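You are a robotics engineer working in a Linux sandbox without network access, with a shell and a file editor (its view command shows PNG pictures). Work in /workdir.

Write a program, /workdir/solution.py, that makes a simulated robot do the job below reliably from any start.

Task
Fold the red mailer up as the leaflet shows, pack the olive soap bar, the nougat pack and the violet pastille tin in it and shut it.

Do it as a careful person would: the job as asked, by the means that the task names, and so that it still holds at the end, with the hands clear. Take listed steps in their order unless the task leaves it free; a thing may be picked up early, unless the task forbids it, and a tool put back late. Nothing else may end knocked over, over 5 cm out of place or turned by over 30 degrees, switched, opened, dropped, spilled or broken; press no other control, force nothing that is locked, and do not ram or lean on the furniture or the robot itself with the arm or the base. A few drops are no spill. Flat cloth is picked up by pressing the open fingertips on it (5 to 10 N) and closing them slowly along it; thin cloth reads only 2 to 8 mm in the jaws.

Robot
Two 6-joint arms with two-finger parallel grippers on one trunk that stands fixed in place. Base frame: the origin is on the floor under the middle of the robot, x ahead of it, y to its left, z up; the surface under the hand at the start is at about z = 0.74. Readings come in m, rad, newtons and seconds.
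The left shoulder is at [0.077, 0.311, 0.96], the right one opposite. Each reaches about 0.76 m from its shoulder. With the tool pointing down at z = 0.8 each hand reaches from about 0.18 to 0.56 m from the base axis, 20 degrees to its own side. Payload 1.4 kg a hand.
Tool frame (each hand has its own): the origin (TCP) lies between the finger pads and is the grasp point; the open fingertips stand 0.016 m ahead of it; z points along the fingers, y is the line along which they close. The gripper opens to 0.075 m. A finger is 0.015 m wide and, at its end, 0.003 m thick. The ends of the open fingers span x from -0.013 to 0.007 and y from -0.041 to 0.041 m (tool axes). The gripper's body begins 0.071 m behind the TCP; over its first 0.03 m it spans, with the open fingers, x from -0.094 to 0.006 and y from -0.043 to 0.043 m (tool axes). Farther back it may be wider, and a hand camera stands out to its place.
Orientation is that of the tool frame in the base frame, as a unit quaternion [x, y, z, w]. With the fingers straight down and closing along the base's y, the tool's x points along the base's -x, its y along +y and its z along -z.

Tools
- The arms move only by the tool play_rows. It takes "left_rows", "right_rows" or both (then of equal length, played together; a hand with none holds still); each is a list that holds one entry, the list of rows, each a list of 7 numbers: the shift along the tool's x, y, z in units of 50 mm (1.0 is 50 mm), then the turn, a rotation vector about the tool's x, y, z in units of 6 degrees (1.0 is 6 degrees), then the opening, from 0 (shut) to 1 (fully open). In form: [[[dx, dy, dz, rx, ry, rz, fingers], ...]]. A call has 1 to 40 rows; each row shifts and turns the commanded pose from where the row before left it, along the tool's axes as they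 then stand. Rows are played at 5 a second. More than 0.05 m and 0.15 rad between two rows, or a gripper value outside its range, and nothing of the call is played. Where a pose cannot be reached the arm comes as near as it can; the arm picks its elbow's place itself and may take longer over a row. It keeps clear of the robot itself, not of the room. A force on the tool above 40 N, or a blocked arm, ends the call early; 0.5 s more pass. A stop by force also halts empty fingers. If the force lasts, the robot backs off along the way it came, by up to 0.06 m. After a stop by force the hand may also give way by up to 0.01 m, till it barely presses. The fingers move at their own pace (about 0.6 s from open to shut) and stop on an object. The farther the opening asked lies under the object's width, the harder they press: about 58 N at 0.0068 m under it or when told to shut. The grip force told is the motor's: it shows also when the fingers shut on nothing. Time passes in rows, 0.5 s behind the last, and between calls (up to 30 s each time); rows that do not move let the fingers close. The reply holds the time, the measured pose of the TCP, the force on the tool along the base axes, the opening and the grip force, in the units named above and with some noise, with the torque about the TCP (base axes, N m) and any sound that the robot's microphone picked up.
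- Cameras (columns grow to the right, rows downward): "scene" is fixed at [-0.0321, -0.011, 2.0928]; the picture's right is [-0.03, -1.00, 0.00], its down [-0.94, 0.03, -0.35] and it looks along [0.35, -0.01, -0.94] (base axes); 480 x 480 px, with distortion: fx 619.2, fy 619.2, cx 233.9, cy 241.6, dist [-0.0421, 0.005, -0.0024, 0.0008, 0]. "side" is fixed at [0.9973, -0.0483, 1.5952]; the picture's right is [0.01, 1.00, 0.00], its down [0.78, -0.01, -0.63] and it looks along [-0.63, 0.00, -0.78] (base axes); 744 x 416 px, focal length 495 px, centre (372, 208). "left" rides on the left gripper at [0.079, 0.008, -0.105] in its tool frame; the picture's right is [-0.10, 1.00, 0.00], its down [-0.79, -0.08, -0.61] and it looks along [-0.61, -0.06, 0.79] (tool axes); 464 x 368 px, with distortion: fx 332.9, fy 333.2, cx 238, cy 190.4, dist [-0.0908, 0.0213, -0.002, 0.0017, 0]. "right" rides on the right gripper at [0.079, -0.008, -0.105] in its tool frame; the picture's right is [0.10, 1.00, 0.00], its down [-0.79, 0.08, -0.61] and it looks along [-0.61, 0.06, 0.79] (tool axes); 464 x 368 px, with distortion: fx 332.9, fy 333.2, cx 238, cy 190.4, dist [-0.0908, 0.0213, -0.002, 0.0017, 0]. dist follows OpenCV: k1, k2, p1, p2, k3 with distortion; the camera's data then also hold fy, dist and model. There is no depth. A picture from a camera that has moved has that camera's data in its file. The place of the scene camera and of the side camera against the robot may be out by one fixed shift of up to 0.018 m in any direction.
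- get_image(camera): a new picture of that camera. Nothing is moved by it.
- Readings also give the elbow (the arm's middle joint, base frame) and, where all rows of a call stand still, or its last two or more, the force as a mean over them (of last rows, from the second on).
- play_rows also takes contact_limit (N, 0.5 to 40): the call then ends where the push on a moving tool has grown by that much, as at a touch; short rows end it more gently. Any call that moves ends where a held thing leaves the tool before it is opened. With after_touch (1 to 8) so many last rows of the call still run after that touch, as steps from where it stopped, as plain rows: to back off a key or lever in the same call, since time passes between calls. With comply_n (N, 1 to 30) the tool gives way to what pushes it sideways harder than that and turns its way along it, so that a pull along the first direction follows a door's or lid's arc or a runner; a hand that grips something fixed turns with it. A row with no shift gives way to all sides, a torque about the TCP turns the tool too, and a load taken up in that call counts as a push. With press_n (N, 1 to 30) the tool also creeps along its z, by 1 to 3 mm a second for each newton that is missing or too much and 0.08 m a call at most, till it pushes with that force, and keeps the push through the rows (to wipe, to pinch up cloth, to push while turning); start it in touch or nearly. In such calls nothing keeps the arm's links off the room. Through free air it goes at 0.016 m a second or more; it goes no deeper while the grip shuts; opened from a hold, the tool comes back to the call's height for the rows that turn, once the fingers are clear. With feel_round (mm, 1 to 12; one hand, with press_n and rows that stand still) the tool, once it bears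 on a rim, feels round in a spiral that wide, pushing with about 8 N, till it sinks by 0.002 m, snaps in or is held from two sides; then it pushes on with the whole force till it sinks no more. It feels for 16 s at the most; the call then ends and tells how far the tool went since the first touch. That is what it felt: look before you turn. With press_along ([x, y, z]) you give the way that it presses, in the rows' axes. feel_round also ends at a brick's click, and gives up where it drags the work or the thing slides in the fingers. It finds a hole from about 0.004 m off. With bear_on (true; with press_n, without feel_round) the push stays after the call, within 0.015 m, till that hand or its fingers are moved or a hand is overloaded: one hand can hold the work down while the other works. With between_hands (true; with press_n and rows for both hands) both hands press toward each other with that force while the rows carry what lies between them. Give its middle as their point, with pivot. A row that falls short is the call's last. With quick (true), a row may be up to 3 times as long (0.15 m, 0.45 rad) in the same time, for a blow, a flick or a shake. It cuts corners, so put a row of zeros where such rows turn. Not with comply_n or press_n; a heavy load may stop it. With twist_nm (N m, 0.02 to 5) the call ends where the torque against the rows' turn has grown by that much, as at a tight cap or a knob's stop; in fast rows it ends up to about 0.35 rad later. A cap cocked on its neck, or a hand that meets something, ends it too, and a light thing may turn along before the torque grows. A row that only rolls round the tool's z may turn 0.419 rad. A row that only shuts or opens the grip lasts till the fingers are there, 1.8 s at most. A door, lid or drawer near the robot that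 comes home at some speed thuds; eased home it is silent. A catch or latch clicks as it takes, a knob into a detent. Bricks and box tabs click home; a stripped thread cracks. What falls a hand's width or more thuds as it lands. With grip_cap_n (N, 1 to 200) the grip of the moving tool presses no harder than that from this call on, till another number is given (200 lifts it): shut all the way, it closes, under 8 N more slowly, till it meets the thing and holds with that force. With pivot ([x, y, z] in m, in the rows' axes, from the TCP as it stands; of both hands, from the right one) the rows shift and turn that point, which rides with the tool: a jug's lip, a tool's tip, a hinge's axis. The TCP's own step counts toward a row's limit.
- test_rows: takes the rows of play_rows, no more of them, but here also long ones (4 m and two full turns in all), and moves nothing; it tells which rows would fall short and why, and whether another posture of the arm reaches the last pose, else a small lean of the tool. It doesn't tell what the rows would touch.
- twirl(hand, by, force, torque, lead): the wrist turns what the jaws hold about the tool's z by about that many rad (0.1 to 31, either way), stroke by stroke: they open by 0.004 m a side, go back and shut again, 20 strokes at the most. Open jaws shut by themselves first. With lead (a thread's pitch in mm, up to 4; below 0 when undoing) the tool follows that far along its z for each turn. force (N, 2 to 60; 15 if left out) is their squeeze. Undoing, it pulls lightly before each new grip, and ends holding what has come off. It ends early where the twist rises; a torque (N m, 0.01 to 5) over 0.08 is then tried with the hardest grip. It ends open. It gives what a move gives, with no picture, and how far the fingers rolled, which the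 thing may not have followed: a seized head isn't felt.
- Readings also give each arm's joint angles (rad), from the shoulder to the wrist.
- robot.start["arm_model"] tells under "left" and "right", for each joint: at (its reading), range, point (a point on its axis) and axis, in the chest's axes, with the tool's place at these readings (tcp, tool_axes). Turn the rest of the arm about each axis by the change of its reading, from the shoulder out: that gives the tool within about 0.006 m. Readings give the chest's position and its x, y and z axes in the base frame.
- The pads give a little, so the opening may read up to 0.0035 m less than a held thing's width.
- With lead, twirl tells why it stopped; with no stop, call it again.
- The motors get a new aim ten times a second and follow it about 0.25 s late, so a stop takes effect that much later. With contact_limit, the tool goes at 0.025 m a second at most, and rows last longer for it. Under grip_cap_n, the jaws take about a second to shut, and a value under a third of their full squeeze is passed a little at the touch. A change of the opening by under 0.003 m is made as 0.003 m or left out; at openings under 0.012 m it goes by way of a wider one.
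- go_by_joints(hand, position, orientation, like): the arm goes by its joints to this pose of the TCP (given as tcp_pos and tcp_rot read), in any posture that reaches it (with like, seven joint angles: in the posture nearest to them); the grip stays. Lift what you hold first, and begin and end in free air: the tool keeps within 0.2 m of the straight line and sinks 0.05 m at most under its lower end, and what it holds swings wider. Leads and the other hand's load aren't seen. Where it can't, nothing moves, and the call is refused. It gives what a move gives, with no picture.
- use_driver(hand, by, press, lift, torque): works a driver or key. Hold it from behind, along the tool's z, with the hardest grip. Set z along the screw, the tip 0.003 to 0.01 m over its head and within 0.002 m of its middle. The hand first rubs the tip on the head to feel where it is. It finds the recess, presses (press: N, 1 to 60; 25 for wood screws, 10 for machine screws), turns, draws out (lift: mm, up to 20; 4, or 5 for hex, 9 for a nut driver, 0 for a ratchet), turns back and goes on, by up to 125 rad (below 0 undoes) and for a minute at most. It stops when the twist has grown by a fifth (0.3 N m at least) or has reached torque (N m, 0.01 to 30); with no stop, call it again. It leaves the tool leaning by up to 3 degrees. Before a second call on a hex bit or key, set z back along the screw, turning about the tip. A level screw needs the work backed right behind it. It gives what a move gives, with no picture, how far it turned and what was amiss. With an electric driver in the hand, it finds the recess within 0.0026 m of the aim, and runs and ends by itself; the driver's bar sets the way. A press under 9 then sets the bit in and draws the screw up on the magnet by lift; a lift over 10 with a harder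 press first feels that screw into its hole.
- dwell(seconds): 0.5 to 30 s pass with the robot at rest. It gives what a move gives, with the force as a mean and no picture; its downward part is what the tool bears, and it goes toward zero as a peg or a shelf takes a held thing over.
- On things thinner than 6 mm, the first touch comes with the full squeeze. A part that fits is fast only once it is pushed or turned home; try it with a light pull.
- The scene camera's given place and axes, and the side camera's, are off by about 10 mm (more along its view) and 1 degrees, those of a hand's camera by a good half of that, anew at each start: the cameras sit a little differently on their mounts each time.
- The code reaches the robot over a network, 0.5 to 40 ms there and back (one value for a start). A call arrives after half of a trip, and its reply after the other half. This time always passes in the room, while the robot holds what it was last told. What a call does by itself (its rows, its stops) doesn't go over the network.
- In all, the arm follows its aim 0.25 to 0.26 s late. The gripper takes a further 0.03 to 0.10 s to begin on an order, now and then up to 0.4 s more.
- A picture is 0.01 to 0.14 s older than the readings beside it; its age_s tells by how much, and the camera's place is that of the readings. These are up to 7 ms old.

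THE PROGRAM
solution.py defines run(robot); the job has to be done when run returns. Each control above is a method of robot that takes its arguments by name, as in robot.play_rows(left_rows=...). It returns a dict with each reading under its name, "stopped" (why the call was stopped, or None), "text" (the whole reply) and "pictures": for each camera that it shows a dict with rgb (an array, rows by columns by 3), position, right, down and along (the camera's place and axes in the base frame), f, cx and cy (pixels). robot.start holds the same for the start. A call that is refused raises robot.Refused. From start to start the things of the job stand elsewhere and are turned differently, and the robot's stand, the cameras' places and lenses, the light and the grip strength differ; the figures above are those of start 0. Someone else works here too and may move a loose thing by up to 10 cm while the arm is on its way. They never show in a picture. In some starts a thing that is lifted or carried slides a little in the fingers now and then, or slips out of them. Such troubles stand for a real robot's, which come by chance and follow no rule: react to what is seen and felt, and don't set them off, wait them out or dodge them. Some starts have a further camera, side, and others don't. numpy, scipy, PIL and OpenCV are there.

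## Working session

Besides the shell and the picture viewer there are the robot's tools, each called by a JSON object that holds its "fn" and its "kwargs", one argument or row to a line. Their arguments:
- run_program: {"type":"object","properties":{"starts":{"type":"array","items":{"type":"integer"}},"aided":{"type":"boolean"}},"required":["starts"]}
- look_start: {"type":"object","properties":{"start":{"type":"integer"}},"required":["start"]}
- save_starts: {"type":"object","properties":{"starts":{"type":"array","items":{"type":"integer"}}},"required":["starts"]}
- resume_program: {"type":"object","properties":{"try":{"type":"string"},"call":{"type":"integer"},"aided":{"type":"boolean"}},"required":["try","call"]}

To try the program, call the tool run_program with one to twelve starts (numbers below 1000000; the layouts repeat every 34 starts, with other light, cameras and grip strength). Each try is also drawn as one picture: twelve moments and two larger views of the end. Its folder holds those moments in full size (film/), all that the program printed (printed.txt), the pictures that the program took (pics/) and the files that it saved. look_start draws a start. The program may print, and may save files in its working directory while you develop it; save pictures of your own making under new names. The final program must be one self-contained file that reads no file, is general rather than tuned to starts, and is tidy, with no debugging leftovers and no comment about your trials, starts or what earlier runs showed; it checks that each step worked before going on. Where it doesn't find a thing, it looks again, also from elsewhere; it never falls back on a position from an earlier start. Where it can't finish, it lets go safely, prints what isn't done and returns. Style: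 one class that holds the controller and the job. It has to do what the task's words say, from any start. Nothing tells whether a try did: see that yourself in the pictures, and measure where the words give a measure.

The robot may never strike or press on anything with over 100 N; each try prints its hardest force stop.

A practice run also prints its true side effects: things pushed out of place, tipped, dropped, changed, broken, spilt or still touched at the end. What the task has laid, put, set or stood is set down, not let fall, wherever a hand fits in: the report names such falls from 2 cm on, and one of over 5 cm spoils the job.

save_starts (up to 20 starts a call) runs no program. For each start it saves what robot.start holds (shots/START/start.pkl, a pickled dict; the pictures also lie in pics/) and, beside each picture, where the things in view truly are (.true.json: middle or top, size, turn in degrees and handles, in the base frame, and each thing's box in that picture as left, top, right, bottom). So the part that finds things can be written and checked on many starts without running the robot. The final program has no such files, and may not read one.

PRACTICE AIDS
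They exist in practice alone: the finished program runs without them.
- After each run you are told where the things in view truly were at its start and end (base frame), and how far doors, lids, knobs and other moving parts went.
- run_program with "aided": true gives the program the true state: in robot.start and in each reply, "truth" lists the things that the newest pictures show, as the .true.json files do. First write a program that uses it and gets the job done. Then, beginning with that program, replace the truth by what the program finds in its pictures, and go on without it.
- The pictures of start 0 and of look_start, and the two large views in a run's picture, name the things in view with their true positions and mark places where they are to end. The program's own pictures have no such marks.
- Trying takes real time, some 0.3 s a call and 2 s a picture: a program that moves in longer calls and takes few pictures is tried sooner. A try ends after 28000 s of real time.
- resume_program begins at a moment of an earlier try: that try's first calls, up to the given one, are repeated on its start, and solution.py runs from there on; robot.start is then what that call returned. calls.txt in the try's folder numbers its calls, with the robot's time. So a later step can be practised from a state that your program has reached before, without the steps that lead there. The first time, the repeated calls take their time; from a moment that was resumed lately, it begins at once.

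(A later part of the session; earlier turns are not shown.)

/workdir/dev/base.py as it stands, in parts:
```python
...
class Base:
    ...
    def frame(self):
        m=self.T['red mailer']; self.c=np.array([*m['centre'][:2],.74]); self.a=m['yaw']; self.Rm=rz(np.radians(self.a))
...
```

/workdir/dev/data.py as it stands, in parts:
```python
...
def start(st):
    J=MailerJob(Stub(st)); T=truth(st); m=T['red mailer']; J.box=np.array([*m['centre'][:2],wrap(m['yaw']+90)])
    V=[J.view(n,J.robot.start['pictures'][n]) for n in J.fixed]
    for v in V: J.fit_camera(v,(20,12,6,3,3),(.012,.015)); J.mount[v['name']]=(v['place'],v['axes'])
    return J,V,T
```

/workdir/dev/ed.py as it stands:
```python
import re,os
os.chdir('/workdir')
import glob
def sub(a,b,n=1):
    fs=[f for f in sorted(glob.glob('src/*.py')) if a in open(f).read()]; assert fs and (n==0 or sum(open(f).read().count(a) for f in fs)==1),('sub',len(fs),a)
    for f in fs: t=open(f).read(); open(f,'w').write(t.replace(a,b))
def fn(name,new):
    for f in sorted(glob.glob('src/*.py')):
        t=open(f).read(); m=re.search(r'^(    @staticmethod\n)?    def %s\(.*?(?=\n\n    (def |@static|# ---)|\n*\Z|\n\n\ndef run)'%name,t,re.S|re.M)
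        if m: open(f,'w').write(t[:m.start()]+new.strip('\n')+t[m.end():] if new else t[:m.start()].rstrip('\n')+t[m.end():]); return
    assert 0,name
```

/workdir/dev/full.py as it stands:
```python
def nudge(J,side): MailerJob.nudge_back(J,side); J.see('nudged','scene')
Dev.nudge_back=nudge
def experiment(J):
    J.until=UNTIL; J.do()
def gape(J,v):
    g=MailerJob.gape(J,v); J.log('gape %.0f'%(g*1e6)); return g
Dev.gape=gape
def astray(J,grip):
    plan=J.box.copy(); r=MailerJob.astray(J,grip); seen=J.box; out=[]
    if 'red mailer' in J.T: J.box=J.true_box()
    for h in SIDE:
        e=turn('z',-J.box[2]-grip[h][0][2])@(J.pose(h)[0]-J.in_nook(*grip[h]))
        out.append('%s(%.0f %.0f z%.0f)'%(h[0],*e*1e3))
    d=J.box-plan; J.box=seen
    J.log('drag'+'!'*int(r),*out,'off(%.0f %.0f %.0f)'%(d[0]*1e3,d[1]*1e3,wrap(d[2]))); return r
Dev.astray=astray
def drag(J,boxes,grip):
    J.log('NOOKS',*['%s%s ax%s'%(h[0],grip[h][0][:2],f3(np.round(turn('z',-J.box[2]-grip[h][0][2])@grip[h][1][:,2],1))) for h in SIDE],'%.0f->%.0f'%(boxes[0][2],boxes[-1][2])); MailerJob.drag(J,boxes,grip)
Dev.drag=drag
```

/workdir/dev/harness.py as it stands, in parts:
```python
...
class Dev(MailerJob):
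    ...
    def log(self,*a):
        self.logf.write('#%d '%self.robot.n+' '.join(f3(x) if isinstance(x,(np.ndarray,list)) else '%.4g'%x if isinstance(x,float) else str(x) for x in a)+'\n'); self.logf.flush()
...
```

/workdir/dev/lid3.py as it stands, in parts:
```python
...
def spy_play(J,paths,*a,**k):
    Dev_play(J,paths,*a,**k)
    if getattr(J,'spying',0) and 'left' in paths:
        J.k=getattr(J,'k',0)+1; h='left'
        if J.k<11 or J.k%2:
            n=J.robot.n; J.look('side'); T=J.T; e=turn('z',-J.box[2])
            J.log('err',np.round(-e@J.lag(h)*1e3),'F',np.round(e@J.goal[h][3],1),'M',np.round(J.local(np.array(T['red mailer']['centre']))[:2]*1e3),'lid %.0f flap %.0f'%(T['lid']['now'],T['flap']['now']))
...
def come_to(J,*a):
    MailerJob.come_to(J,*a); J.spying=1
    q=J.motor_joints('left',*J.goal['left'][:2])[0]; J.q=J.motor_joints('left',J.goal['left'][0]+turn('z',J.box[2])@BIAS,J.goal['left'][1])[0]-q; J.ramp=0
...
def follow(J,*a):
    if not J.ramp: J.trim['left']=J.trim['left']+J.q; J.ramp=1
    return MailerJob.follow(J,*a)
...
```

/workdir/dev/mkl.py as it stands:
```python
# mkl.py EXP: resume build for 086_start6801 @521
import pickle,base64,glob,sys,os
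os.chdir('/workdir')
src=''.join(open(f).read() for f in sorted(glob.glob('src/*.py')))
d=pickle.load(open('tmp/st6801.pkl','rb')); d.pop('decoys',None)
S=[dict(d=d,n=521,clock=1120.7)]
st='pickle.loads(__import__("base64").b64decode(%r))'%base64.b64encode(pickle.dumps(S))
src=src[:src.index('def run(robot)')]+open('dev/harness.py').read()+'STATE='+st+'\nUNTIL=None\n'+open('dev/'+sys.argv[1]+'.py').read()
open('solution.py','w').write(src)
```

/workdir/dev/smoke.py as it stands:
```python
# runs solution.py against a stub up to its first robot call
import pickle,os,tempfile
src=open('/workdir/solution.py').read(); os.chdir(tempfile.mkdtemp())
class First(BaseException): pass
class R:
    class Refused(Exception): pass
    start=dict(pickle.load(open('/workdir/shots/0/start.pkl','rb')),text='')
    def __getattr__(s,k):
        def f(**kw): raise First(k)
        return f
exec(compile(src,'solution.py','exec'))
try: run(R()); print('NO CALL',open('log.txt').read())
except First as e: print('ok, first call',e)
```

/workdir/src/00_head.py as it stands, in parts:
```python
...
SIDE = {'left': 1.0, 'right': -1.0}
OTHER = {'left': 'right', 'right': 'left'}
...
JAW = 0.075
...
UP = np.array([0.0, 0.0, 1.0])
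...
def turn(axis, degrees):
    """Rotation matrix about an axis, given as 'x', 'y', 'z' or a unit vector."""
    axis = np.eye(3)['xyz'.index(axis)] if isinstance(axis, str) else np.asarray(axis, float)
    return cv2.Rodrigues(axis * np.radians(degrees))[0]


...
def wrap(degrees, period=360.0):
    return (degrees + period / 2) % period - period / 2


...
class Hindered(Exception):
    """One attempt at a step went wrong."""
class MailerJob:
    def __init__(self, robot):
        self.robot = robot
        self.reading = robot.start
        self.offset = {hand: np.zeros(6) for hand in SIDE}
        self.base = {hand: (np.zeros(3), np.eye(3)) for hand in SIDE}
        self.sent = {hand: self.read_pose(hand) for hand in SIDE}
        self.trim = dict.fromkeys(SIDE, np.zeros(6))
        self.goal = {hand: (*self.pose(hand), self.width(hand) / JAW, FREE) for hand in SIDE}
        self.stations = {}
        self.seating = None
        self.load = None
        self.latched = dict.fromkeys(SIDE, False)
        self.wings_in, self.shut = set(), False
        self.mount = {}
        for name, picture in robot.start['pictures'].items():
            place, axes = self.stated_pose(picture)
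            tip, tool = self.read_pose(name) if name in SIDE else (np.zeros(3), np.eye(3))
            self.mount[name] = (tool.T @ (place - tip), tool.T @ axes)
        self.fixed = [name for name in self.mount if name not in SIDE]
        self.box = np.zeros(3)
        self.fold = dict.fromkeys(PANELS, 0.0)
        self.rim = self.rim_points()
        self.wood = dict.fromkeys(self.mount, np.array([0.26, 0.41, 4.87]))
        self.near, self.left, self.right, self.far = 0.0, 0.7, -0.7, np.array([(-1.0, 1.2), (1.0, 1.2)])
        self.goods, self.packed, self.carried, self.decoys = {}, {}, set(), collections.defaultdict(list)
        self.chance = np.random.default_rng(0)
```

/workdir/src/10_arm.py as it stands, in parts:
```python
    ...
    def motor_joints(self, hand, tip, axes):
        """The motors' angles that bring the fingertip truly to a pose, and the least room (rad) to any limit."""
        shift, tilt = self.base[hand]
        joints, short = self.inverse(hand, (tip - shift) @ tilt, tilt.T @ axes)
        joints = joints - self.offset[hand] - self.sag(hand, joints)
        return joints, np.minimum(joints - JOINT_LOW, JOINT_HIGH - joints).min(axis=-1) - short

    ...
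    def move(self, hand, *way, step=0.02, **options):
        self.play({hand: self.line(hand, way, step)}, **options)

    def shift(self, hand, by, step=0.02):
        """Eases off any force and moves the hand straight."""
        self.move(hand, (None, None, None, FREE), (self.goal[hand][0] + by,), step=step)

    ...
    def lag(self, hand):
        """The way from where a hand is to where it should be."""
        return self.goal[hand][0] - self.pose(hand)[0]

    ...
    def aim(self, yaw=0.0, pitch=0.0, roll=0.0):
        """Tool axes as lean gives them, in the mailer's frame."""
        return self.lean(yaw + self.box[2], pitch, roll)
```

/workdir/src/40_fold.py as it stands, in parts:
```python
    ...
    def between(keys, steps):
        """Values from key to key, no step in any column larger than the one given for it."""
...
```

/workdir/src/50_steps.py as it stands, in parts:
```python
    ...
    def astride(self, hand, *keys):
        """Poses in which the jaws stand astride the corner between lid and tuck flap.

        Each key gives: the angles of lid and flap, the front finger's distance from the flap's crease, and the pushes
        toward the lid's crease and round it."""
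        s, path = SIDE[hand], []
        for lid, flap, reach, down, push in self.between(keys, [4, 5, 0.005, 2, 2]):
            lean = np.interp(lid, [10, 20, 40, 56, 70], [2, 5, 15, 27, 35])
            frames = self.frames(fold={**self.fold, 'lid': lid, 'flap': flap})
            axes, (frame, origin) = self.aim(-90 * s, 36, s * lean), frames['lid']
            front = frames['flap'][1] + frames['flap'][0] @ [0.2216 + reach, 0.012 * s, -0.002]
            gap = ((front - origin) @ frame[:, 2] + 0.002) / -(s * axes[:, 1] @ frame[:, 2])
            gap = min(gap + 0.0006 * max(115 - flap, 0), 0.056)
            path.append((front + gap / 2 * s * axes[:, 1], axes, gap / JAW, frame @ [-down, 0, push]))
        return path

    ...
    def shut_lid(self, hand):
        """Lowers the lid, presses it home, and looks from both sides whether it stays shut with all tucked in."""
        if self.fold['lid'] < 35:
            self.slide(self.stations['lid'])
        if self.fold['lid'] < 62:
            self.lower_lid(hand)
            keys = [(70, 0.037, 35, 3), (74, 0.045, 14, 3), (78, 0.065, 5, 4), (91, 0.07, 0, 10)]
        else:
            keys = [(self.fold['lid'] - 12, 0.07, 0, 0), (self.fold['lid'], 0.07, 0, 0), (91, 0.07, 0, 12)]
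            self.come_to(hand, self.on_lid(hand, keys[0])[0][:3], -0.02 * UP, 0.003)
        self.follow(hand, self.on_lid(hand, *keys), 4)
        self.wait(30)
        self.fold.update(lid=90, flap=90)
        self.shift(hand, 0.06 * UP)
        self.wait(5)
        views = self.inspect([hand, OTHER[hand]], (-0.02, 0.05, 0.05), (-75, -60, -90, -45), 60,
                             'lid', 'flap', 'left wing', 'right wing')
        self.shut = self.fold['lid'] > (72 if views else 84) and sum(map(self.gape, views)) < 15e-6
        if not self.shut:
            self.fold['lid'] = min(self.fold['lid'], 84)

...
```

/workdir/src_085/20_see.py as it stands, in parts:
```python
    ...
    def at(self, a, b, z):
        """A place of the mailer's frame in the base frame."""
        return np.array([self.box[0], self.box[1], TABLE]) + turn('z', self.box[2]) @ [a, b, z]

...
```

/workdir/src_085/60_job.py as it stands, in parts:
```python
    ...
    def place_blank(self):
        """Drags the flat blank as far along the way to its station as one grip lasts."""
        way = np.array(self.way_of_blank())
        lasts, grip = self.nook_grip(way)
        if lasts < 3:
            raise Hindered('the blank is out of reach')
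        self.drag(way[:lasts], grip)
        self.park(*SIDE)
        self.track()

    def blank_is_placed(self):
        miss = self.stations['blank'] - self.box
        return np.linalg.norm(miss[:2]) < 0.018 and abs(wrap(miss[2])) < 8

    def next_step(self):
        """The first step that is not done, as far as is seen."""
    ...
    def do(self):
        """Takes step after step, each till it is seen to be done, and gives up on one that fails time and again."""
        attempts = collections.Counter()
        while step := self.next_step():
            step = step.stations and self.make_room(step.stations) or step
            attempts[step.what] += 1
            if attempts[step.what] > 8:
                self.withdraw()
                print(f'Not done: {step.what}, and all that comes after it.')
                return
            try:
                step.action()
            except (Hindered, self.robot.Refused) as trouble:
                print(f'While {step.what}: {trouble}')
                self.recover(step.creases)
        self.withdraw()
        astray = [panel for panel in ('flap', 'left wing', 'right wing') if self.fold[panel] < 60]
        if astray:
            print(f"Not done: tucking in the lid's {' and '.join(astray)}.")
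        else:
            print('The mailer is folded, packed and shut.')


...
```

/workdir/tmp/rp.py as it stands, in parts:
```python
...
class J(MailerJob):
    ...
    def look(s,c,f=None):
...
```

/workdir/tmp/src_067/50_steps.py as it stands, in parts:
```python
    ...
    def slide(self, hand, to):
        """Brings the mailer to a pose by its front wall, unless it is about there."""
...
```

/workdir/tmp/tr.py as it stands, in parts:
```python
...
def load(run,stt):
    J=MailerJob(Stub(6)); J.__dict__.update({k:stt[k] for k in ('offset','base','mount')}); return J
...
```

View /workdir/tmp/m.png

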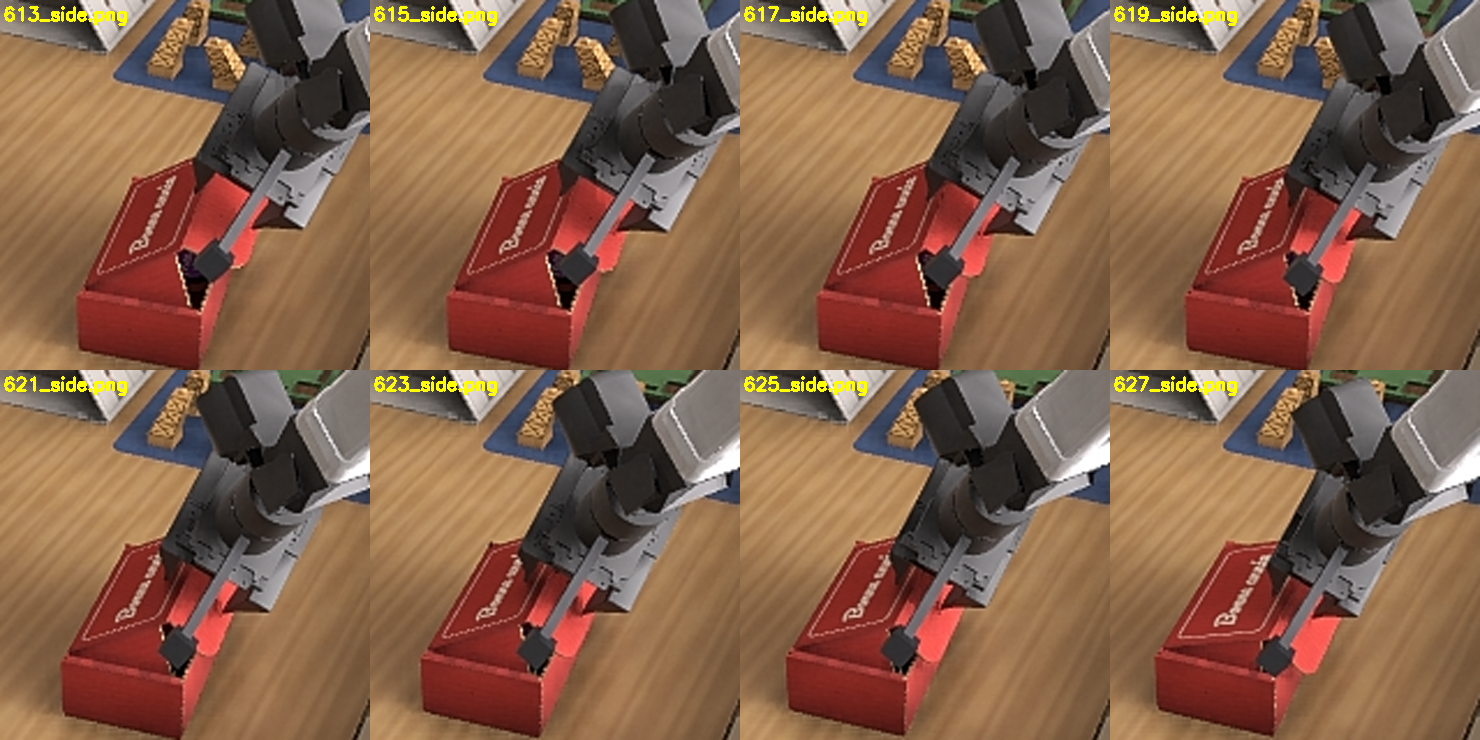

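```bash
cd /workdir && export OMP_NUM_THREADS=1 && cat > tmp/e6.py <<'EOF'
exec(open('dev/ed.py').read())
fn('lower_lid','''    def back_up(self, hand):
        """Lays the shut fingers against the back wall, so that the mailer can't slide away."""
        s = SIDE[hand]
        axes = self.aim(0, 0, -62 * s)
        self.come_to(hand, (self.at(0.08, 0.02 * s, 0.02), axes, 0.0), 0.06 * axes[:, 2], 0.003)
        self.move(hand, (self.at(0.063, 0.02 * s, 0.02),), step=0.006)

    def lower_lid(self, hand):
        """Keeps the tuck flap bent between the jaws while they lower the lid, till it is inside the front wall."""
        flap, lid = self.fold['flap'], min(self.fold['lid'], 40)
        keys = [(self.fold['lid'] + 2, flap, 0.046, 0, 0), (lid + 5, max(95, flap), 0.046, 2, 0),
                (lid + 3, 112, 0.042, 2.5, 0), (lid + 2, 121, 0.036, 2.5, 0), (lid + 10, 121, 0.036, 2.5, 1.5),
                (56, 121, 0.035, 2.5, 2), (70, 120, 0.032, 2, 2.5)]
        tip, axes, opening, _ = self.astride(hand, keys[0])[0]
        if lid > 35:
            self.back_up(OTHER[hand])
        self.come_to(hand, (tip - 0.012 * axes[:, 2], axes, opening), -0.01 * UP, 0.002)
        self.move(hand, (tip,), step=0.008)
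        if not self.follow(hand, self.astride(hand, *keys[:-1]), 3, 0.018):
            self.wings_in.clear()
            raise Hindered('a wing of the lid catches on a side wall')
        self.follow(hand, self.astride(hand, *keys[-2:]) + self.astride(hand, keys[-1]) * 3, 4.5)
        if lid > 35:
            self.shift(OTHER[hand], -0.09 * self.goal[OTHER[hand]][1][:, 2])
''')
EOF
python3 tmp/e6.py && sed -i "s/MailerJob.come_to(J,\*a); J.spying=1/MailerJob.come_to(J,*a); J.spying=a[0]=='left'/; s/J.look('side'); T=J.T/J.look('side'); J.look('scene'); T=J.T/" dev/lid3.py && python3 dev/mkl.py lid3 && python3 dev/smoke.py; cat src/17_route.py
```

```text
ok, first call get_image

    # ------------------------------------------------------------------ finding a way

    def card_points(self, box=None, fold=None):
        """Points all over the mailer."""
        flat = {name: np.linspace(rim, rim.mean(axis=0), 12).reshape(-1, 3) for name, (rim, _) in self.rim.items()}
        return np.vstack([flat[name] @ axes.T + origin for name, (axes, origin) in self.frames(box, fold).items()])

    @staticmethod
    def free_space(*things):
        """A function that tells how far points are from the robot's trunk and from things given as points."""
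        cell, corner, shape = 0.008, np.array([0.0, -0.72, TABLE]), (110, 180, 44)

        def cells(points):
            indices = np.clip(np.round((points - corner) / cell).astype(int), 0, np.array(shape) - 1)
            return tuple(np.moveaxis(indices, -1, 0))

        free = np.ones(shape, bool)
        free[cells(np.vstack(things))] = free[:21, 36:145, 10:17] = False
        distance = distance_transform_edt(free, sampling=cell).astype('f')
        return lambda points: distance[cells(points)]

    def surroundings(self, without=None):
        """The free space round the mailer, the goods but one, and all else."""
        return self.free_space(self.clutter(without), self.card_points())

    def ease(self, hand, tip, axes, space):
        """How easily (rad) a hand takes poses; below zero where it can't, or where its body would touch something."""
        joints, room = self.motor_joints(hand, tip, axes)
        body = tip[..., None, :] + self.body_points()[::2] @ np.swapaxes(axes, -1, -2)
        links = self.forward(hand, joints + self.offset[hand])[2][..., 2:, :]
        clear = np.minimum(space(body).min(axis=-1), space(links).min(axis=-1) - 0.04)
        return np.min([room, 12 * (clear - 0.007), 50 * (body[..., 2].min(axis=-1) - TABLE - 0.004)], axis=0)

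    def apart(self, joints):
        """How far the two arms keep from each other at these angles of their motors."""
        (left, radii), (right, _) = (self.bulk(hand, joints[hand]) for hand in SIDE)
        gaps = np.linalg.norm(left[..., :, None, :] - right[..., None, :, :], axis=-1) - radii[:, None] - radii
        return gaps.min(axis=(-1, -2))

    def bulk(self, hand, joints):
        """Centres and radii of the balls by which the robot keeps its arms apart."""
        tip, axes, chain = self.forward(hand, joints)
        on_hand = np.array([(-0.045, 0, -0.13), (-0.045, 0, -0.09), (-0.08, 0, -0.09), (-0.01, 0, -0.09),
                            (0.04, 0, -0.13), (0.08, 0, -0.125), (-0.02, 0, -0.045), (0, 0, -0.01)])
        centres = np.concatenate([ON_ARM @ chain, tip[..., None, :] + on_hand @ np.swapaxes(axes, -1, -2)], axis=-2)
        return centres, np.array([40, 40, 40, 68, 68, 37, 53, 53, 30, 30, 18, 18, 22, 16]) / 1000

    def clearance(self, hand, joints, opening, space):
        """How far the arm keeps from everything at each set of the motors' angles, limits of the joints included."""
        shift, tilt = self.base[hand]
        tip, axes, chain = self.forward(hand, joints + self.offset[hand])
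        shell = np.vstack([self.finger_points(opening)[::13], self.body_points()[::3]])
        if self.load and self.load.hand == hand:
            shell = np.vstack([shell, self.load.underside[::2]])
        points = (tip[..., None, :] + shell @ np.swapaxes(axes, -1, -2)) @ tilt.T + shift
        links = ON_ARM @ chain @ tilt.T + shift
        mine, radii = self.bulk(hand, joints)
        apart = self.apart({hand: joints, OTHER[hand]: self.inverse(OTHER[hand], *self.sent[OTHER[hand]])[0]})
        upper_arm = np.linspace(chain[..., 0, :], chain[..., 1, :], 4, axis=-2)
        folded = np.linalg.norm(mine[..., 6:, None, :] - upper_arm[..., None, :, :], axis=-1) - radii[6:, None] - 0.04
        room = np.minimum(joints - JOINT_LOW, JOINT_HIGH - joints).min(axis=-1)
        return np.min([space(points).min(axis=-1), points[..., 2].min(axis=-1) - TABLE, apart, 0.015 + room / 3,
                       space(links).min(axis=-1) - 0.04, folded.min(axis=(-1, -2))], axis=0)

    def route(self, hand, end, margin=0.04):
        """Poses along a smooth way through the joints to a pose, bent so that it keeps clear, and a load low."""
        first, last = (self.motor_joints(hand, *pose[:2])[0] for pose in (self.goal[hand], end))
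        space, opening = self.surroundings(), max(self.goal[hand][2], end[2])
        t = np.linspace(0, 1, 31)[:, None]
        bows = np.sin(np.pi * t * [1, 2, 3]) / [1, 2, 3]

        def judge(bends):
            ways = first + t * (last - first) + bows @ bends
            steps = np.linalg.norm(np.gradient(ways, axis=-2) * [1, 1, 1, 0.5, 0.4, 0.2], axis=-1)
            clear = self.clearance(hand, ways, opening, space)
            high = np.maximum(self.forward(hand, ways)[0][..., 2] - TABLE - 0.11, 0) * bool(self.load)
            near = np.maximum(1 - clear / margin, 0) ** 3
            return ways, (steps + 400 * (steps + 0.02) * near + 4 * high).sum(axis=-1), clear

        way, cost, clear = judge(np.zeros((3, 6)))
        wanted = np.minimum(min(clear[0], clear[-1]) - 0.004 + 0.3 * np.minimum(t, 1 - t)[:, 0], 0.7 * margin)
        for spread in (0.25, 0.45, 0.7):
            if (clear >= wanted).all():
                break
            mean = np.zeros((3, 6))
            for _ in range(7):
                trials = np.vstack([mean + spread * self.chance.normal(size=(79, 3, 6)), [mean]])
                ways, costs, clears = judge(trials)
                best = np.argsort(costs)[:10]
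                mean, spread = trials[best].mean(axis=0), 0.02 + trials[best].std(axis=0)
                if costs[best[0]] < cost:
                    way, cost, clear = ways[best[0]], costs[best[0]], clears[best[0]]
        if clear.min() < min(0.008, clear[0] - 0.005, clear[-1] - 0.005):
            raise Hindered(f'the {hand} hand finds no clear way')
        poses = [self.true_pose(hand, joints) for joints in way]
        pace = np.cumsum([0] + [max(np.linalg.norm(b[0] - a[0]) / np.clip(gap, 0.02, 0.04),
                                    np.linalg.norm(spin_of(a[1].T @ b[1])) / 0.13, 1e-6)
                                for a, b, gap in zip(poses, poses[1:], clear)])
        marks = np.linspace(0, pace[-1], int(pace[-1]) + 2)[1:]
        return [(*self.true_pose(hand, joints), end[2], FREE)
                for joints in np.array([np.interp(marks, pace, column) for column in way.T]).T]

    def travel(self, hand, pose, approach=FREE):
        """Goes by a clear way to where the approach begins, and from there straight on to a pose."""
        tips = np.linspace(pose[0] - approach, pose[0], 2 + int(np.linalg.norm(approach) / 0.02))
        self.play({hand: self.route(hand, (tips[0], *pose[1:])) + [(tip, *pose[1:3]) for tip in tips]})

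    def park(self, *hands):
        """Takes hands out of the way, and far round where a fixed camera looks in from their side."""
        for hand in hands:
            s = SIDE[hand]
            swing = turn('z', 80 * s * any(s * self.mount[name][0][1] > 0.35 for name in self.fixed))
            place = [0.06, 0.3 * s, 0.97] + swing @ [0.19, 0.14 * s, 0]
            if np.linalg.norm(self.goal[hand][0] - place) > 0.001:
                self.travel(hand, (place, swing @ TOOL_DOWN, self.goal[hand][2]))
                self.take_up_slack(hand)
```

{"fn": "resume_program", "kwargs": {
  "try": "086_start6801",
  "call": 545,
  "aided": true
}}

```text
start 6801: the program ran to its end; ended at 1285 s after 65 calls; force stops 0; side effects: none; picture: runs/099_start6801/film.png
truly, at the start (base frame, m): red mailer middle [0.401, 0.063, 0.741], turned -62.0 degrees; olive soap bar middle [0.581, 0.275, 0.748], turned -79.0 degrees; red mailer inside top [0.405, 0.065, 0.743], turned -62.0 degrees; nougat pack middle [0.292, -0.176, 0.748], turned 31.0 degrees; violet pastille tin middle [0.424, 0.339, 0.748], turned -101.0 degrees; red mailer front wall middle [0.326, 0.024, 0.741], turned to 0.0 degrees (shut 90.0, open 0.0); red mailer right front ear middle [0.379, -0.076, 0.741], turned to -0.0 degrees (shut 90.0, open 0.0); red mailer left inner wall middle [0.311, 0.235, 0.741], turned to 0.0 degrees (shut 90.0, open 0.0); red mailer left wall top middle [0.327, 0.205, 0.741], turned to 0.0 degrees (shut 90.0, open 0.0); red mailer left front ear middle [0.274, 0.125, 0.741], turned to -0.0 degrees (shut 90.0, open 0.0); red mailer left outer wall middle [0.343, 0.174, 0.741], turned to -0.0 degrees (shut 90.0, open 0.0); red mailer left back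 ear middle [0.423, 0.203, 0.741], turned to 0.0 degrees (shut 90.0, open 0.0); red mailer right outer wall middle [0.459, -0.048, 0.741], turned to -0.0 degrees (shut 90.0, open 0.0); red mailer right wall top middle [0.475, -0.078, 0.741], turned to 0.0 degrees (shut 90.0, open 0.0); red mailer right inner wall middle [0.491, -0.109, 0.741], turned to 0.0 degrees (shut 90.0, open 0.0); red mailer left lid wing middle [0.503, 0.235, 0.741], turned to 0.0 degrees (shut 90.0, open 0.0)
truly, at the end (base frame, m): red mailer middle [0.439, 0.054, 0.741], turned -96.0 degrees; red mailer inside top [0.443, 0.054, 0.743], turned -96.0 degrees; nougat pack middle [0.466, 0.021, 0.751], turned -5.0 degrees; violet pastille tin middle [0.418, 0.018, 0.752], turned -92.0 degrees; small tower leg middle [0.299, -0.446, 0.766], turned 0.0 degrees; small tower leg middle [0.305, -0.383, 0.766], turned 90.0 degrees; small tower leg middle [0.299, -0.503, 0.766], turned -90.0 degrees; tower arch middle [0.368, -0.42, 0.762], turned -90.0 degrees; small tower leg middle [0.299, -0.314, 0.766], turned -90.0 degrees; tower arch middle [0.368, -0.335, 0.762], turned -90.0 degrees; narrow tower shaft middle [0.34, -0.56, 0.761], turned -90.0 degrees; tower arch middle [0.42, -0.42, 0.762], turned -90.0 degrees; tower arch middle [0.42, -0.335, 0.762], turned -90.0 degrees; large tower leg middle [0.487, -0.417, 0.773], turned -90.0 degrees; large tower leg middle [0.497, -0.331, 0.773], turned 180.0 degrees; tower base middle [0.5, -0.555, 0.747], turned -90.0 degrees
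truly, parts that move: red mailer front wall turns from 90 (shut) to 0 (open) degrees: 0 at the start, 0 to 91.2 on the way, 90.7 at the end; red mailer right front ear turns from 90 (shut) to 0 (open) degrees: -0 at the start, -0 to -0 on the way, -0 at the end; red mailer left inner wall turns from 90 (shut) to 0 (open) degrees: 0 at the start, 0 to 91.5 on the way, 91.5 at the end; red mailer left wall top turns from 90 (shut) to 0 (open) degrees: 0 at the start, 0 to 87.8 on the way, 87.8 at the end; red mailer left front ear turns from 90 (shut) to 0 (open) degrees: -0 at the start, -0 to -0 on the way, -0 at the end; red mailer left outer wall turns from 90 (shut) to 0 (open) degrees: -0 at the start, -0 to 89.6 on the way, 89.6 at the end; red mailer left back ear turns from 90 (shut) to 0 (open) degrees: 0 at the start, 0 to 0 on the way, 0 at the end; red mailer right outer wall turns from 90 (shut) to 0 (open) degrees: -0 at the start, -0 to 89.6 on the way, 89.6 at the end
```

```bash
cd /workdir && cut -c1-200 runs/099_start6801/log.txt
```

```text
#523 = B(418 58 8) 
#528 = B(417 58 7)  front=91 lid=54 flap=55/49 LO=90 LT=88 LW=89 RO=90 RT=92 RI=87 RW=90
#533 = B(417 57 7) 
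#536 err [-0 2 -1] F [0 0 0] M [3 1] lid 54 flap 63
#539 err [0 -2 0] F [0.4 -0.3 -0.1] M [3 1] lid 54 flap 66
#542 err [-1 -0 -1] F [0.7 -0 -0.5] M [4 1] lid 54 flap 73
#545 err [-2 2 -4] F [1.3 0 -0.9] M [4 2] lid 54 flap 84
#548 err [-3 -0 -2] F [1.7 -0.2 -0.8] M [6 2] lid 61 flap 87
#551 err [-3 2 -3] F [2.3 -0.2 -0.7] M [9 4] lid 62 flap 92
#554 err [-4 5 -7] F [1.9 -0.5 -1.2] M [9 4] lid 68 flap 93
#557 err [-3 4 -4] F [2.4 -1.1 -0.7] M [9 4] lid 71 flap 90
#560 err [3 -5 7] F [2.8 -1.5 -0.1] M [9 4] lid 73 flap 89
#563 err [-0 -4 2] F [2.4 -0.8 -1.1] M [9 4] lid 74 flap 87
#566 err [0 -3 1] F [2.5 -0.3 -1.3] M [9 4] lid 74 flap 87
#571 err [8 -0 0] F [1.1 -0.4 -2.2] M [9 4] lid 78 flap 69
#575 err [5 2 3] F [0.5 -0.5 -8.6] M [9 4] lid 86 flap 48
#586 = B(437 54 -6) d(19 -4 -13) back=91
#586 shut False
#586 clock 1285 real 169 cpu 5
```

```bash
cd /workdir && export OMP_NUM_THREADS=1 && cat > tmp/e7.py <<'EOF'
exec(open('dev/ed.py').read())
fn('back_up','''    def back_up(self, hand):
        """Sets the shut fingers against the back wall, so that the mailer can't slide away."""
        s = SIDE[hand]
        axes = self.aim(-15 * s, 0, -62 * s)
        self.come_to(hand, (self.at(0.08, -0.01 * s, 0.022), axes, 0.0), 0.06 * axes[:, 2], 0.003)
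        self.move(hand, (self.at(0.061, -0.01 * s, 0.022),), step=0.006)
''')
fn('lower_lid','''    def lower_lid(self, hand):
        """Keeps the tuck flap bent between the jaws while they lower the lid, till it is inside the front wall."""
        flap, lid = self.fold['flap'], self.fold['lid']
        halfway = lid > 35
        bending = [(5, max(95, flap), 0.046 + 0.005 * halfway, 2, 0), (3, 112, 0.042 + 0.005 * halfway, 2.5, 0),
                   (2, 121, 0.036, 2.5, 0), (10, 121, 0.036, 2.5, 1.5)]
        keys = [(lid + 2, flap, bending[0][2], 0, 0), *[(min(lid + ahead, 52), *key) for ahead, *key in bending],
                (56, 121, 0.035, 2.5, 2), (70, 120, 0.032, 2, 2.5)]
        tip, axes, opening, _ = self.astride(hand, keys[0])[0]
        if halfway:
            self.back_up(OTHER[hand])
        self.come_to(hand, (tip - 0.012 * axes[:, 2], axes, opening), -0.01 * UP, 0.002)
        self.move(hand, (tip,), step=0.008)
        if not self.follow(hand, self.astride(hand, *keys[:-1]), 3, 0.018):
            self.wings_in.clear()
            raise Hindered('a wing of the lid catches on a side wall')
        self.follow(hand, self.astride(hand, *keys[-2:]) + self.astride(hand, keys[-1]) * 3, 4.5)
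        if halfway:
            self.shift(OTHER[hand], -0.09 * self.goal[OTHER[hand]][1][:, 2])
''')
sub('''gap = min(gap + 0.0006 * max(115 - flap, 0), 0.056)''','''gap = min(gap + 0.0006 * max(115 - flap, 0), np.interp(lid, [15, 50], [0.056, JAW]))''')
EOF
python3 tmp/e7.py && python3 dev/mkl.py lid3 && python3 dev/smoke.py && python3 - <<'EOF'
import pickle,glob,numpy as np
exec(''.join(open(f).read() for f in sorted(glob.glob('/workdir/src/*.py'))))
class R: start=pickle.load(open('/workdir/shots/6801/start.pkl','rb'))
j=MailerJob(R)
for box in [(.417,.058,8),(.45,.06,0),(.48,.1,12),(.48,.1,-8),(.38,0,16)]:
    j.box=np.array(box); print(box,[round(float(j.motor_joints('right',j.at(.08,.01,.022),j.aim(y,0,r))[1]),2) for y in (0,15) for r in (62,50,40)])
EOF
```

```text
ok, first call get_image
(0.417, 0.058, 8) [0.21, -0.02, -0.32, -1.48, -1.44, -1.48]
(0.45, 0.06, 0) [0.25, -0.05, -0.43, -1.31, -1.43, -1.59]
(0.48, 0.1, 12) [-1.96, -2.27, -2.57, -4.05, -3.93, -3.91]
(0.48, 0.1, -8) [0.12, -0.32, -0.82, -1.28, -1.62, -1.96]
(0.38, 0, 16) [0.37, 0.34, 0.29, -1.21, -0.86, -0.69]
```

```bash
cd /workdir && export OMP_NUM_THREADS=1 && cat > tmp/e8.py <<'EOF'
exec(open('dev/ed.py').read())
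fn('back_up','''    def back_up(self, hand):
        """Sets the shut fingers against the back wall, so that the mailer can't slide away."""
        b, axes = 0.005 * SIDE[hand], self.aim(0, 0, -62 * SIDE[hand])
        self.come_to(hand, (self.at(0.08, b, 0.028), axes, 0.0), 0.06 * axes[:, 2], 0.003)
        self.move(hand, (self.at(0.061, b, 0.028),), step=0.006)
''')
EOF
python3 tmp/e8.py && python3 dev/mkl.py lid3 && python3 dev/smoke.py
```

```text
ok, first call get_image
```

{"fn": "resume_program", "kwargs": {
  "try": "086_start6801",
  "call": 545,
  "aided": true
}}

```text
start 6801: the program ran to its end; ended at 1290 s after 68 calls; force stops 0; side effects: none; picture: runs/100_start6801/film.png
truly, at the start (base frame, m): red mailer middle [0.401, 0.063, 0.741], turned -62.0 degrees; olive soap bar middle [0.581, 0.275, 0.748], turned -79.0 degrees; red mailer inside top [0.405, 0.065, 0.743], turned -62.0 degrees; nougat pack middle [0.292, -0.176, 0.748], turned 31.0 degrees; violet pastille tin middle [0.424, 0.339, 0.748], turned -101.0 degrees; red mailer front wall middle [0.326, 0.024, 0.741], turned to 0.0 degrees (shut 90.0, open 0.0); red mailer right front ear middle [0.379, -0.076, 0.741], turned to -0.0 degrees (shut 90.0, open 0.0); red mailer left inner wall middle [0.311, 0.235, 0.741], turned to 0.0 degrees (shut 90.0, open 0.0); red mailer left wall top middle [0.327, 0.205, 0.741], turned to 0.0 degrees (shut 90.0, open 0.0); red mailer left front ear middle [0.274, 0.125, 0.741], turned to -0.0 degrees (shut 90.0, open 0.0); red mailer left outer wall middle [0.343, 0.174, 0.741], turned to -0.0 degrees (shut 90.0, open 0.0); red mailer left back ear middle [0.423, 0.203, 0.741], turned to 0.0 degrees (shut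 90.0, open 0.0); red mailer right outer wall middle [0.459, -0.048, 0.741], turned to -0.0 degrees (shut 90.0, open 0.0); red mailer right wall top middle [0.475, -0.078, 0.741], turned to 0.0 degrees (shut 90.0, open 0.0); red mailer right inner wall middle [0.491, -0.109, 0.741], turned to 0.0 degrees (shut 90.0, open 0.0); red mailer left lid wing middle [0.503, 0.235, 0.741], turned to 0.0 degrees (shut 90.0, open 0.0)
truly, at the end (base frame, m): red mailer middle [0.438, 0.055, 0.741], turned -96.0 degrees; red mailer inside top [0.442, 0.055, 0.743], turned -96.0 degrees; nougat pack middle [0.462, 0.021, 0.751], turned -7.0 degrees; violet pastille tin middle [0.415, 0.02, 0.752], turned -95.0 degrees; small tower leg middle [0.299, -0.446, 0.766], turned 0.0 degrees; small tower leg middle [0.305, -0.383, 0.766], turned 90.0 degrees; small tower leg middle [0.299, -0.503, 0.766], turned -90.0 degrees; tower arch middle [0.368, -0.42, 0.762], turned -90.0 degrees; small tower leg middle [0.299, -0.314, 0.766], turned -90.0 degrees; tower arch middle [0.368, -0.335, 0.762], turned -90.0 degrees; narrow tower shaft middle [0.34, -0.56, 0.761], turned -90.0 degrees; tower arch middle [0.42, -0.42, 0.762], turned -90.0 degrees; tower arch middle [0.42, -0.335, 0.762], turned -90.0 degrees; large tower leg middle [0.487, -0.417, 0.773], turned -90.0 degrees; large tower leg middle [0.497, -0.331, 0.773], turned 180.0 degrees; tower base middle [0.5, -0.555, 0.747], turned -90.0 degrees
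truly, parts that move: red mailer front wall turns from 90 (shut) to 0 (open) degrees: 0 at the start, 0 to 91.2 on the way, 90.7 at the end; red mailer right front ear turns from 90 (shut) to 0 (open) degrees: -0 at the start, -0 to -0 on the way, -0 at the end; red mailer left inner wall turns from 90 (shut) to 0 (open) degrees: 0 at the start, 0 to 91.6 on the way, 91.6 at the end; red mailer left wall top turns from 90 (shut) to 0 (open) degrees: 0 at the start, 0 to 87.8 on the way, 87.8 at the end; red mailer left front ear turns from 90 (shut) to 0 (open) degrees: -0 at the start, -0 to 89.5 on the way, 89.5 at the end; red mailer left outer wall turns from 90 (shut) to 0 (open) degrees: -0 at the start, -0 to 89.6 on the way, 89.6 at the end; red mailer left back ear turns from 90 (shut) to 0 (open) degrees: 0 at the start, 0 to 0 on the way, 0 at the end; red mailer right outer wall turns from 90 (shut) to 0 (open) degrees: -0 at the start, -0 to 89.6 on the way, 89.6 at the end
```

```bash
cd /workdir && cut -c1-200 runs/100_start6801/log.txt
```

```text
#523 = B(418 58 8) 
#528 = B(417 59 7)  front=91 lid=54 flap=55/48 LO=90 LT=88 LW=89 RO=90 RT=92 RI=87 RW=90
#533 = B(417 59 7) 
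#536 err [-0 2 -2] F [0 0 0] M [3 1] lid 54 flap 62
#539 err [1 -1 1] F [0.4 -0.3 0] M [3 1] lid 54 flap 68
#542 err [-1 -0 -1] F [0.7 -0.1 -0.4] M [4 1] lid 55 flap 77
#545 err [-2 0 -3] F [1.2 -0 -0.7] M [5 1] lid 56 flap 87
#548 err [-1 1 -2] F [1.8 -0 -0.7] M [6 2] lid 64 flap 93
#551 err [-5 1 -4] F [2.1 -0.2 -0.5] M [9 1] lid 63 flap 97
#554 err [-4 0 -3] F [1.8 -0.4 -1.2] M [12 -0] lid 62 flap 99
#557 err [-3 -1 -1] F [2.2 -0.4 -1.1] M [12 -0] lid 64 flap 97
#560 err [-2 -1 1] F [2.6 -0.3 -0.9] M [12 -0] lid 71 flap 92
#561 ~ STOP stopped in row 3 (left hand): the held thing left the tool; the commanded pose is now the measured one []
#564 err [1 -1 1] F [2.8 -0.1 -1] M [12 -0] lid 74 flap 89
#566 err [1 -1 1] F [2.8 -0.1 -1] M [12 -0] lid 74 flap 89
#571 err [12 2 2] F [2.4 -0.2 -1.3] M [12 -0] lid 73 flap 76
#575 err [3 2 -4] F [-0.3 -0.3 -4.4] M [12 -0] lid 85 flap 62
#580 err [4 1 -2] F [0 0 0] M [20 -5] lid 57 flap 55
#589 = B(436 54 -6) d(19 -3 -14) back=91 LFE=90 LI=92
#589 shut False
#589 clock 1290 real 176 cpu 5
```

```bash
cd /workdir && export OMP_NUM_THREADS=1 && cp dev/lid3.py dev/lid4.py && cat >> dev/lid4.py <<'EOF'
def astride(self, hand, *keys):
    s, path = SIDE[hand], []
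    for lid, flap, reach, down, push in self.between(keys, [4, 7, 0.005, 2, 2]):
        lean = np.interp(lid, [10, 20, 40, 56, 70], [2, 5, 15, 27, 35])
        frames = self.frames(fold={**self.fold, 'lid': lid, 'flap': flap})
        axes, (frame, origin) = self.aim(-90 * s, 36, s * lean), frames['lid']
        front = frames['flap'][1] + frames['flap'][0] @ [0.2216 + reach, 0.012 * s, -0.002]
        gap = ((front - origin) @ frame[:, 2] + 0.002) / -(s * axes[:, 1] @ frame[:, 2])
        gap = JAW if lid<53 or flap<70 else gap+(JAW-gap)*np.interp(lid,[53,64],[1,0])
        path.append((front + gap / 2 * s * axes[:, 1], axes, gap / JAW, frame @ [-down, 0, push]))
    return path
Dev.astride=astride
EOF
python3 dev/mkl.py lid4 && python3 dev/smoke.py
```

```text
ok, first call get_image
```

{"fn": "resume_program", "kwargs": {
  "try": "086_start6801",
  "call": 545,
  "aided": true
}}

```text
start 6801: the program ran to its end; ended at 1285 s after 60 calls; force stops 0; side effects: none; picture: runs/101_start6801/film.png
truly, at the start (base frame, m): red mailer middle [0.401, 0.063, 0.741], turned -62.0 degrees; olive soap bar middle [0.581, 0.275, 0.748], turned -79.0 degrees; red mailer inside top [0.405, 0.065, 0.743], turned -62.0 degrees; nougat pack middle [0.292, -0.176, 0.748], turned 31.0 degrees; violet pastille tin middle [0.424, 0.339, 0.748], turned -101.0 degrees; red mailer front wall middle [0.326, 0.024, 0.741], turned to 0.0 degrees (shut 90.0, open 0.0); red mailer right front ear middle [0.379, -0.076, 0.741], turned to -0.0 degrees (shut 90.0, open 0.0); red mailer left inner wall middle [0.311, 0.235, 0.741], turned to 0.0 degrees (shut 90.0, open 0.0); red mailer left wall top middle [0.327, 0.205, 0.741], turned to 0.0 degrees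 (shut 90.0, open 0.0); red mailer left front ear middle [0.274, 0.125, 0.741], turned to -0.0 degrees (shut 90.0, open 0.0); red mailer left outer wall middle [0.343, 0.174, 0.741], turned to -0.0 degrees (shut 90.0, open 0.0); red mailer left back ear middle [0.423, 0.203, 0.741], turned to 0.0 degrees (shut 90.0, open 0.0); red mailer right outer wall middle [0.459, -0.048, 0.741], turned to -0.0 degrees (shut 90.0, open 0.0); red mailer right wall top middle [0.475, -0.078, 0.741], turned to 0.0 degrees (shut 90.0, open 0.0); red mailer right inner wall middle [0.491, -0.109, 0.741], turned to 0.0 degrees (shut 90.0, open 0.0); red mailer left lid wing middle [0.503, 0.235, 0.741], turned to 0.0 degrees (shut 90.0, open 0.0)
truly, at the end (base frame, m): red mailer middle [0.436, 0.054, 0.741], turned -95.0 degrees; nougat pack middle [0.462, 0.021, 0.751], turned -6.0 degrees; violet pastille tin middle [0.415, 0.019, 0.752], turned -94.0 degrees; small tower leg middle [0.299, -0.446, 0.766], turned 0.0 degrees; small tower leg middle [0.305, -0.383, 0.766], turned 90.0 degrees; small tower leg middle [0.299, -0.503, 0.766], turned -90.0 degrees; tower arch middle [0.368, -0.42, 0.762], turned -90.0 degrees; small tower leg middle [0.299, -0.314, 0.766], turned -90.0 degrees; tower arch middle [0.368, -0.335, 0.762], turned -90.0 degrees; narrow tower shaft middle [0.34, -0.56, 0.761], turned -90.0 degrees; tower arch middle [0.42, -0.42, 0.762], turned -90.0 degrees; tower arch middle [0.42, -0.335, 0.762], turned -90.0 degrees; large tower leg middle [0.487, -0.417, 0.773], turned -90.0 degrees; large tower leg middle [0.497, -0.331, 0.773], turned 180.0 degrees; tower base middle [0.5, -0.555, 0.747], turned -90.0 degrees; large tower leg middle [0.57, -0.417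, 0.773], turned -90.0 degrees
truly, parts that move: red mailer front wall turns from 90 (shut) to 0 (open) degrees: 0 at the start, 0 to 91.2 on the way, 90.7 at the end; red mailer right front ear turns from 90 (shut) to 0 (open) degrees: -0 at the start, -0 to -0 on the way, -0 at the end; red mailer left inner wall turns from 90 (shut) to 0 (open) degrees: 0 at the start, 0 to 0 on the way, 0 at the end; red mailer left wall top turns from 90 (shut) to 0 (open) degrees: 0 at the start, 0 to 87.8 on the way, 87.8 at the end; red mailer left front ear turns from 90 (shut) to 0 (open) degrees: -0 at the start, -0 to -0 on the way, -0 at the end; red mailer left outer wall turns from 90 (shut) to 0 (open) degrees: -0 at the start, -0 to 89.6 on the way, 89.6 at the end; red mailer left back ear turns from 90 (shut) to 0 (open) degrees: 0 at the start, 0 to 0 on the way, 0 at the end; red mailer right outer wall turns from 90 (shut) to 0 (open) degrees: -0 at the start, -0 to 89.6 on the way, 89.6 at the end
```

```bash
cd /workdir && cut -c1-200 runs/101_start6801/log.txt
```

```text
#523 = B(418 58 8) 
#527 = B(417 59 7)  front=91 lid=54 flap=55/48 LO=90 LT=88 LW=89 RO=90 RT=92 RI=87 RW=90
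#532 = B(417 59 7) 
#535 err [-1 2 -2] F [0 0 0] M [3 1] lid 54 flap 62
#538 err [-1 -1 -1] F [0.6 -0.3 -0] M [2 -0] lid 54 flap 72
#541 err [-0 0 -2] F [1.5 -0.2 -0.5] M [3 1] lid 55 flap 89
#544 err [-4 -1 -3] F [1.9 -0.2 -0.7] M [4 1] lid 64 flap 95
#547 err [-6 3 -5] F [2.6 -0.1 -0.4] M [8 2] lid 63 flap 97
#550 err [-4 4 -6] F [2.4 -0.4 -1.3] M [12 1] lid 64 flap 96
#553 err [2 -3 4] F [3 -0.9 -0.5] M [12 1] lid 68 flap 94
#556 err [1 -3 5] F [2.7 -0.5 -1] M [12 1] lid 71 flap 92
#559 err [0 -3 2] F [2.6 -0.1 -1.6] M [12 1] lid 73 flap 90
#563 err [8 3 -0] F [2.4 0 -1.9] M [12 1] lid 76 flap 72
#566 err [8 -0 1] F [1.4 -0.4 -2.2] M [12 1] lid 76 flap 69
#570 err [5 2 3] F [0.8 -0.6 -8.7] M [12 1] lid 86 flap 48
#581 = B(434 53 -5) d(16 -5 -13) back=91
#581 shut False
#581 clock 1285 real 172 cpu 5
```

```bash
cd /workdir && export OMP_NUM_THREADS=1 && cat > tmp/e9.py <<'EOF'
exec(open('dev/ed.py').read())
fn('back_up','')
fn('lower_lid','''    def lower_lid(self, hand):
        """Keeps the tuck flap bent between the jaws while they lower the lid, till it is inside the front wall."""
        flap, lid = self.fold['flap'], self.fold['lid']
        if lid < 35:
            self.slide(self.stations['lid'])
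        elif np.linalg.norm(self.box[:2] - self.stations['lid'][:2]) > 0.05:
            raise Hindered('the half-shut mailer is out of reach')
        bending = [(5, max(95, flap), 0.046, 2, 0), (3, 112, 0.042, 2.5, 0), (2, 121, 0.036, 2.5, 0),
                   (10, 121, 0.036, 2.5, 1.5)]
        keys = [(lid + 2, flap, 0.046, 0, 0), *[(min(lid + ahead, 52), *key) for ahead, *key in bending],
                (56, 121, 0.035, 2.5, 2), (70, 120, 0.032, 2, 2.5)]
        tip, axes, opening, _ = self.astride(hand, keys[0])[0]
        self.come_to(hand, (tip - 0.012 * axes[:, 2], axes, opening), -0.01 * UP, 0.002)
        self.move(hand, (tip,), step=0.008)
        if not self.follow(hand, self.astride(hand, *keys[:-1]), 3, 0.018):
            self.wings_in.clear()
            raise Hindered('a wing of the lid catches on a side wall')
        self.follow(hand, self.astride(hand, *keys[-2:]) + self.astride(hand, keys[-1]) * 3, 4.5)
''')
sub('''gap = min(gap + 0.0006 * max(115 - flap, 0), np.interp(lid, [15, 50], [0.056, JAW]))''','''gap = min(gap + 0.0006 * max(115 - flap, 0), 0.056)''')
sub('''        if self.fold['lid'] < 35:
            self.slide(self.stations['lid'])
        if self.fold['lid'] < 62:
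''','''        if self.fold['lid'] < 62:
''')
sub('''        flap, lid = self.fold['flap'], self.fold['lid']
        if lid < 35:
            self.slide(self.stations['lid'])
''','''        if self.fold['lid'] < 35:
            self.slide(self.stations['lid'])
''')
sub('''        bending = [(5, max''','''        flap, lid = self.fold['flap'], self.fold['lid']
        bending = [(5, max''')
sub('''        self.drag(way[:lasts], grip)
''','''        self.drag(way[:lasts], grip)
        self.last_drags += lasts == len(way)
''')
sub('''    def blank_is_placed(self):
        miss = self.stations['blank'] - self.box
        return np.linalg.norm(miss[:2]) < 0.018 and abs(wrap(miss[2])) < 8
''','''    def blank_is_placed(self):
        """Whether the blank is near enough to its station; more slack is given where drag after drag ends beside it."""
        miss, slack = self.stations['blank'] - self.box, np.interp(self.last_drags, [1, 4], [1, 1.7])
        return np.linalg.norm(miss[:2]) < 0.018 * slack and abs(wrap(miss[2])) < 8 * slack
''')
sub('''        self.stations = {}
''','''        self.stations, self.last_drags = {}, 0
''')
sub('''attempts[step.what] > 8''','''attempts[step.what] > 10''')
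EOF
python3 tmp/e9.py && grep -n "def astride" -B3 src/50_steps.py; grep -n "def lower_lid" -B4 src/50_steps.py; cat src/*.py | awk 'length>120'; cat >> dev/full.py <<'EOF'
def follow(J,h,path,*a):
    if len(path[0])<4: return MailerJob.follow(J,h,path,*a)
    r=MailerJob.follow(J,h,path,*a); J.look('side'); T=J.T; e=turn('z',-J.box[2])
    J.log('fol',np.round(-e@J.lag(h)*1e3),np.round(e@J.goal[h][3]),'L%.0f F%.0f'%(T['lid']['now'],T['flap']['now']) if 'lid' in T and 'flap' in T else ''); return r
Dev.follow=follow
EOF
python3 dev/mk.py full && python3 dev/smoke.py; cat dev/lg
```

```text
300-        self.fold['flap'] = 73
301-        self.inspect([hand], (0.04, 0.05, 0.15), (-75, -60, -90, -45), 65, 'flap', 'lid')
302-
303:    def astride(self, hand, *keys):
315-            gap = min(gap + 0.0006 * max(115 - flap, 0), 0.056)
316-            path.append((front + gap / 2 * s * axes[:, 1], axes, gap / JAW, frame @ [-down, 0, push]))
317-        return path
318-
319:    def lower_lid(self, hand):
ok, first call play_rows
#!/usr/bin/env python3
# lg [RUN] [start] [fromstep]: compact logs, one line per step
import sys,glob,re,os
os.chdir('/workdir'); a=sys.argv[1:]; run=a[0] if a and a[0]!='.' else sorted(os.listdir('runs'))[-1][:3]
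for d in sorted(glob.glob(f'runs/{run}_*')):
    if len(a)>1 and a[1]!='.' and d.split('start')[-1] not in a[1].split(','): continue
    t=open(d+'/log.txt').read(); t=re.sub(r'\n#\d+ (?![>!])',' | ',t); t=re.sub(r'(?<![\d])0\.','.',t); t=re.sub(' +',' ',t).replace('> ','')
    L=t.strip().split('\n')
    if len(a)>2: L=L[next((i for i,l in enumerate(L) if re.search(a[2],l)),len(L)-1):]
    print('==',d[5:]); print('\n'.join(l for l in L if not re.fullmatch(r'#\d+ \d+ finding [a-z ]+',l)))
```

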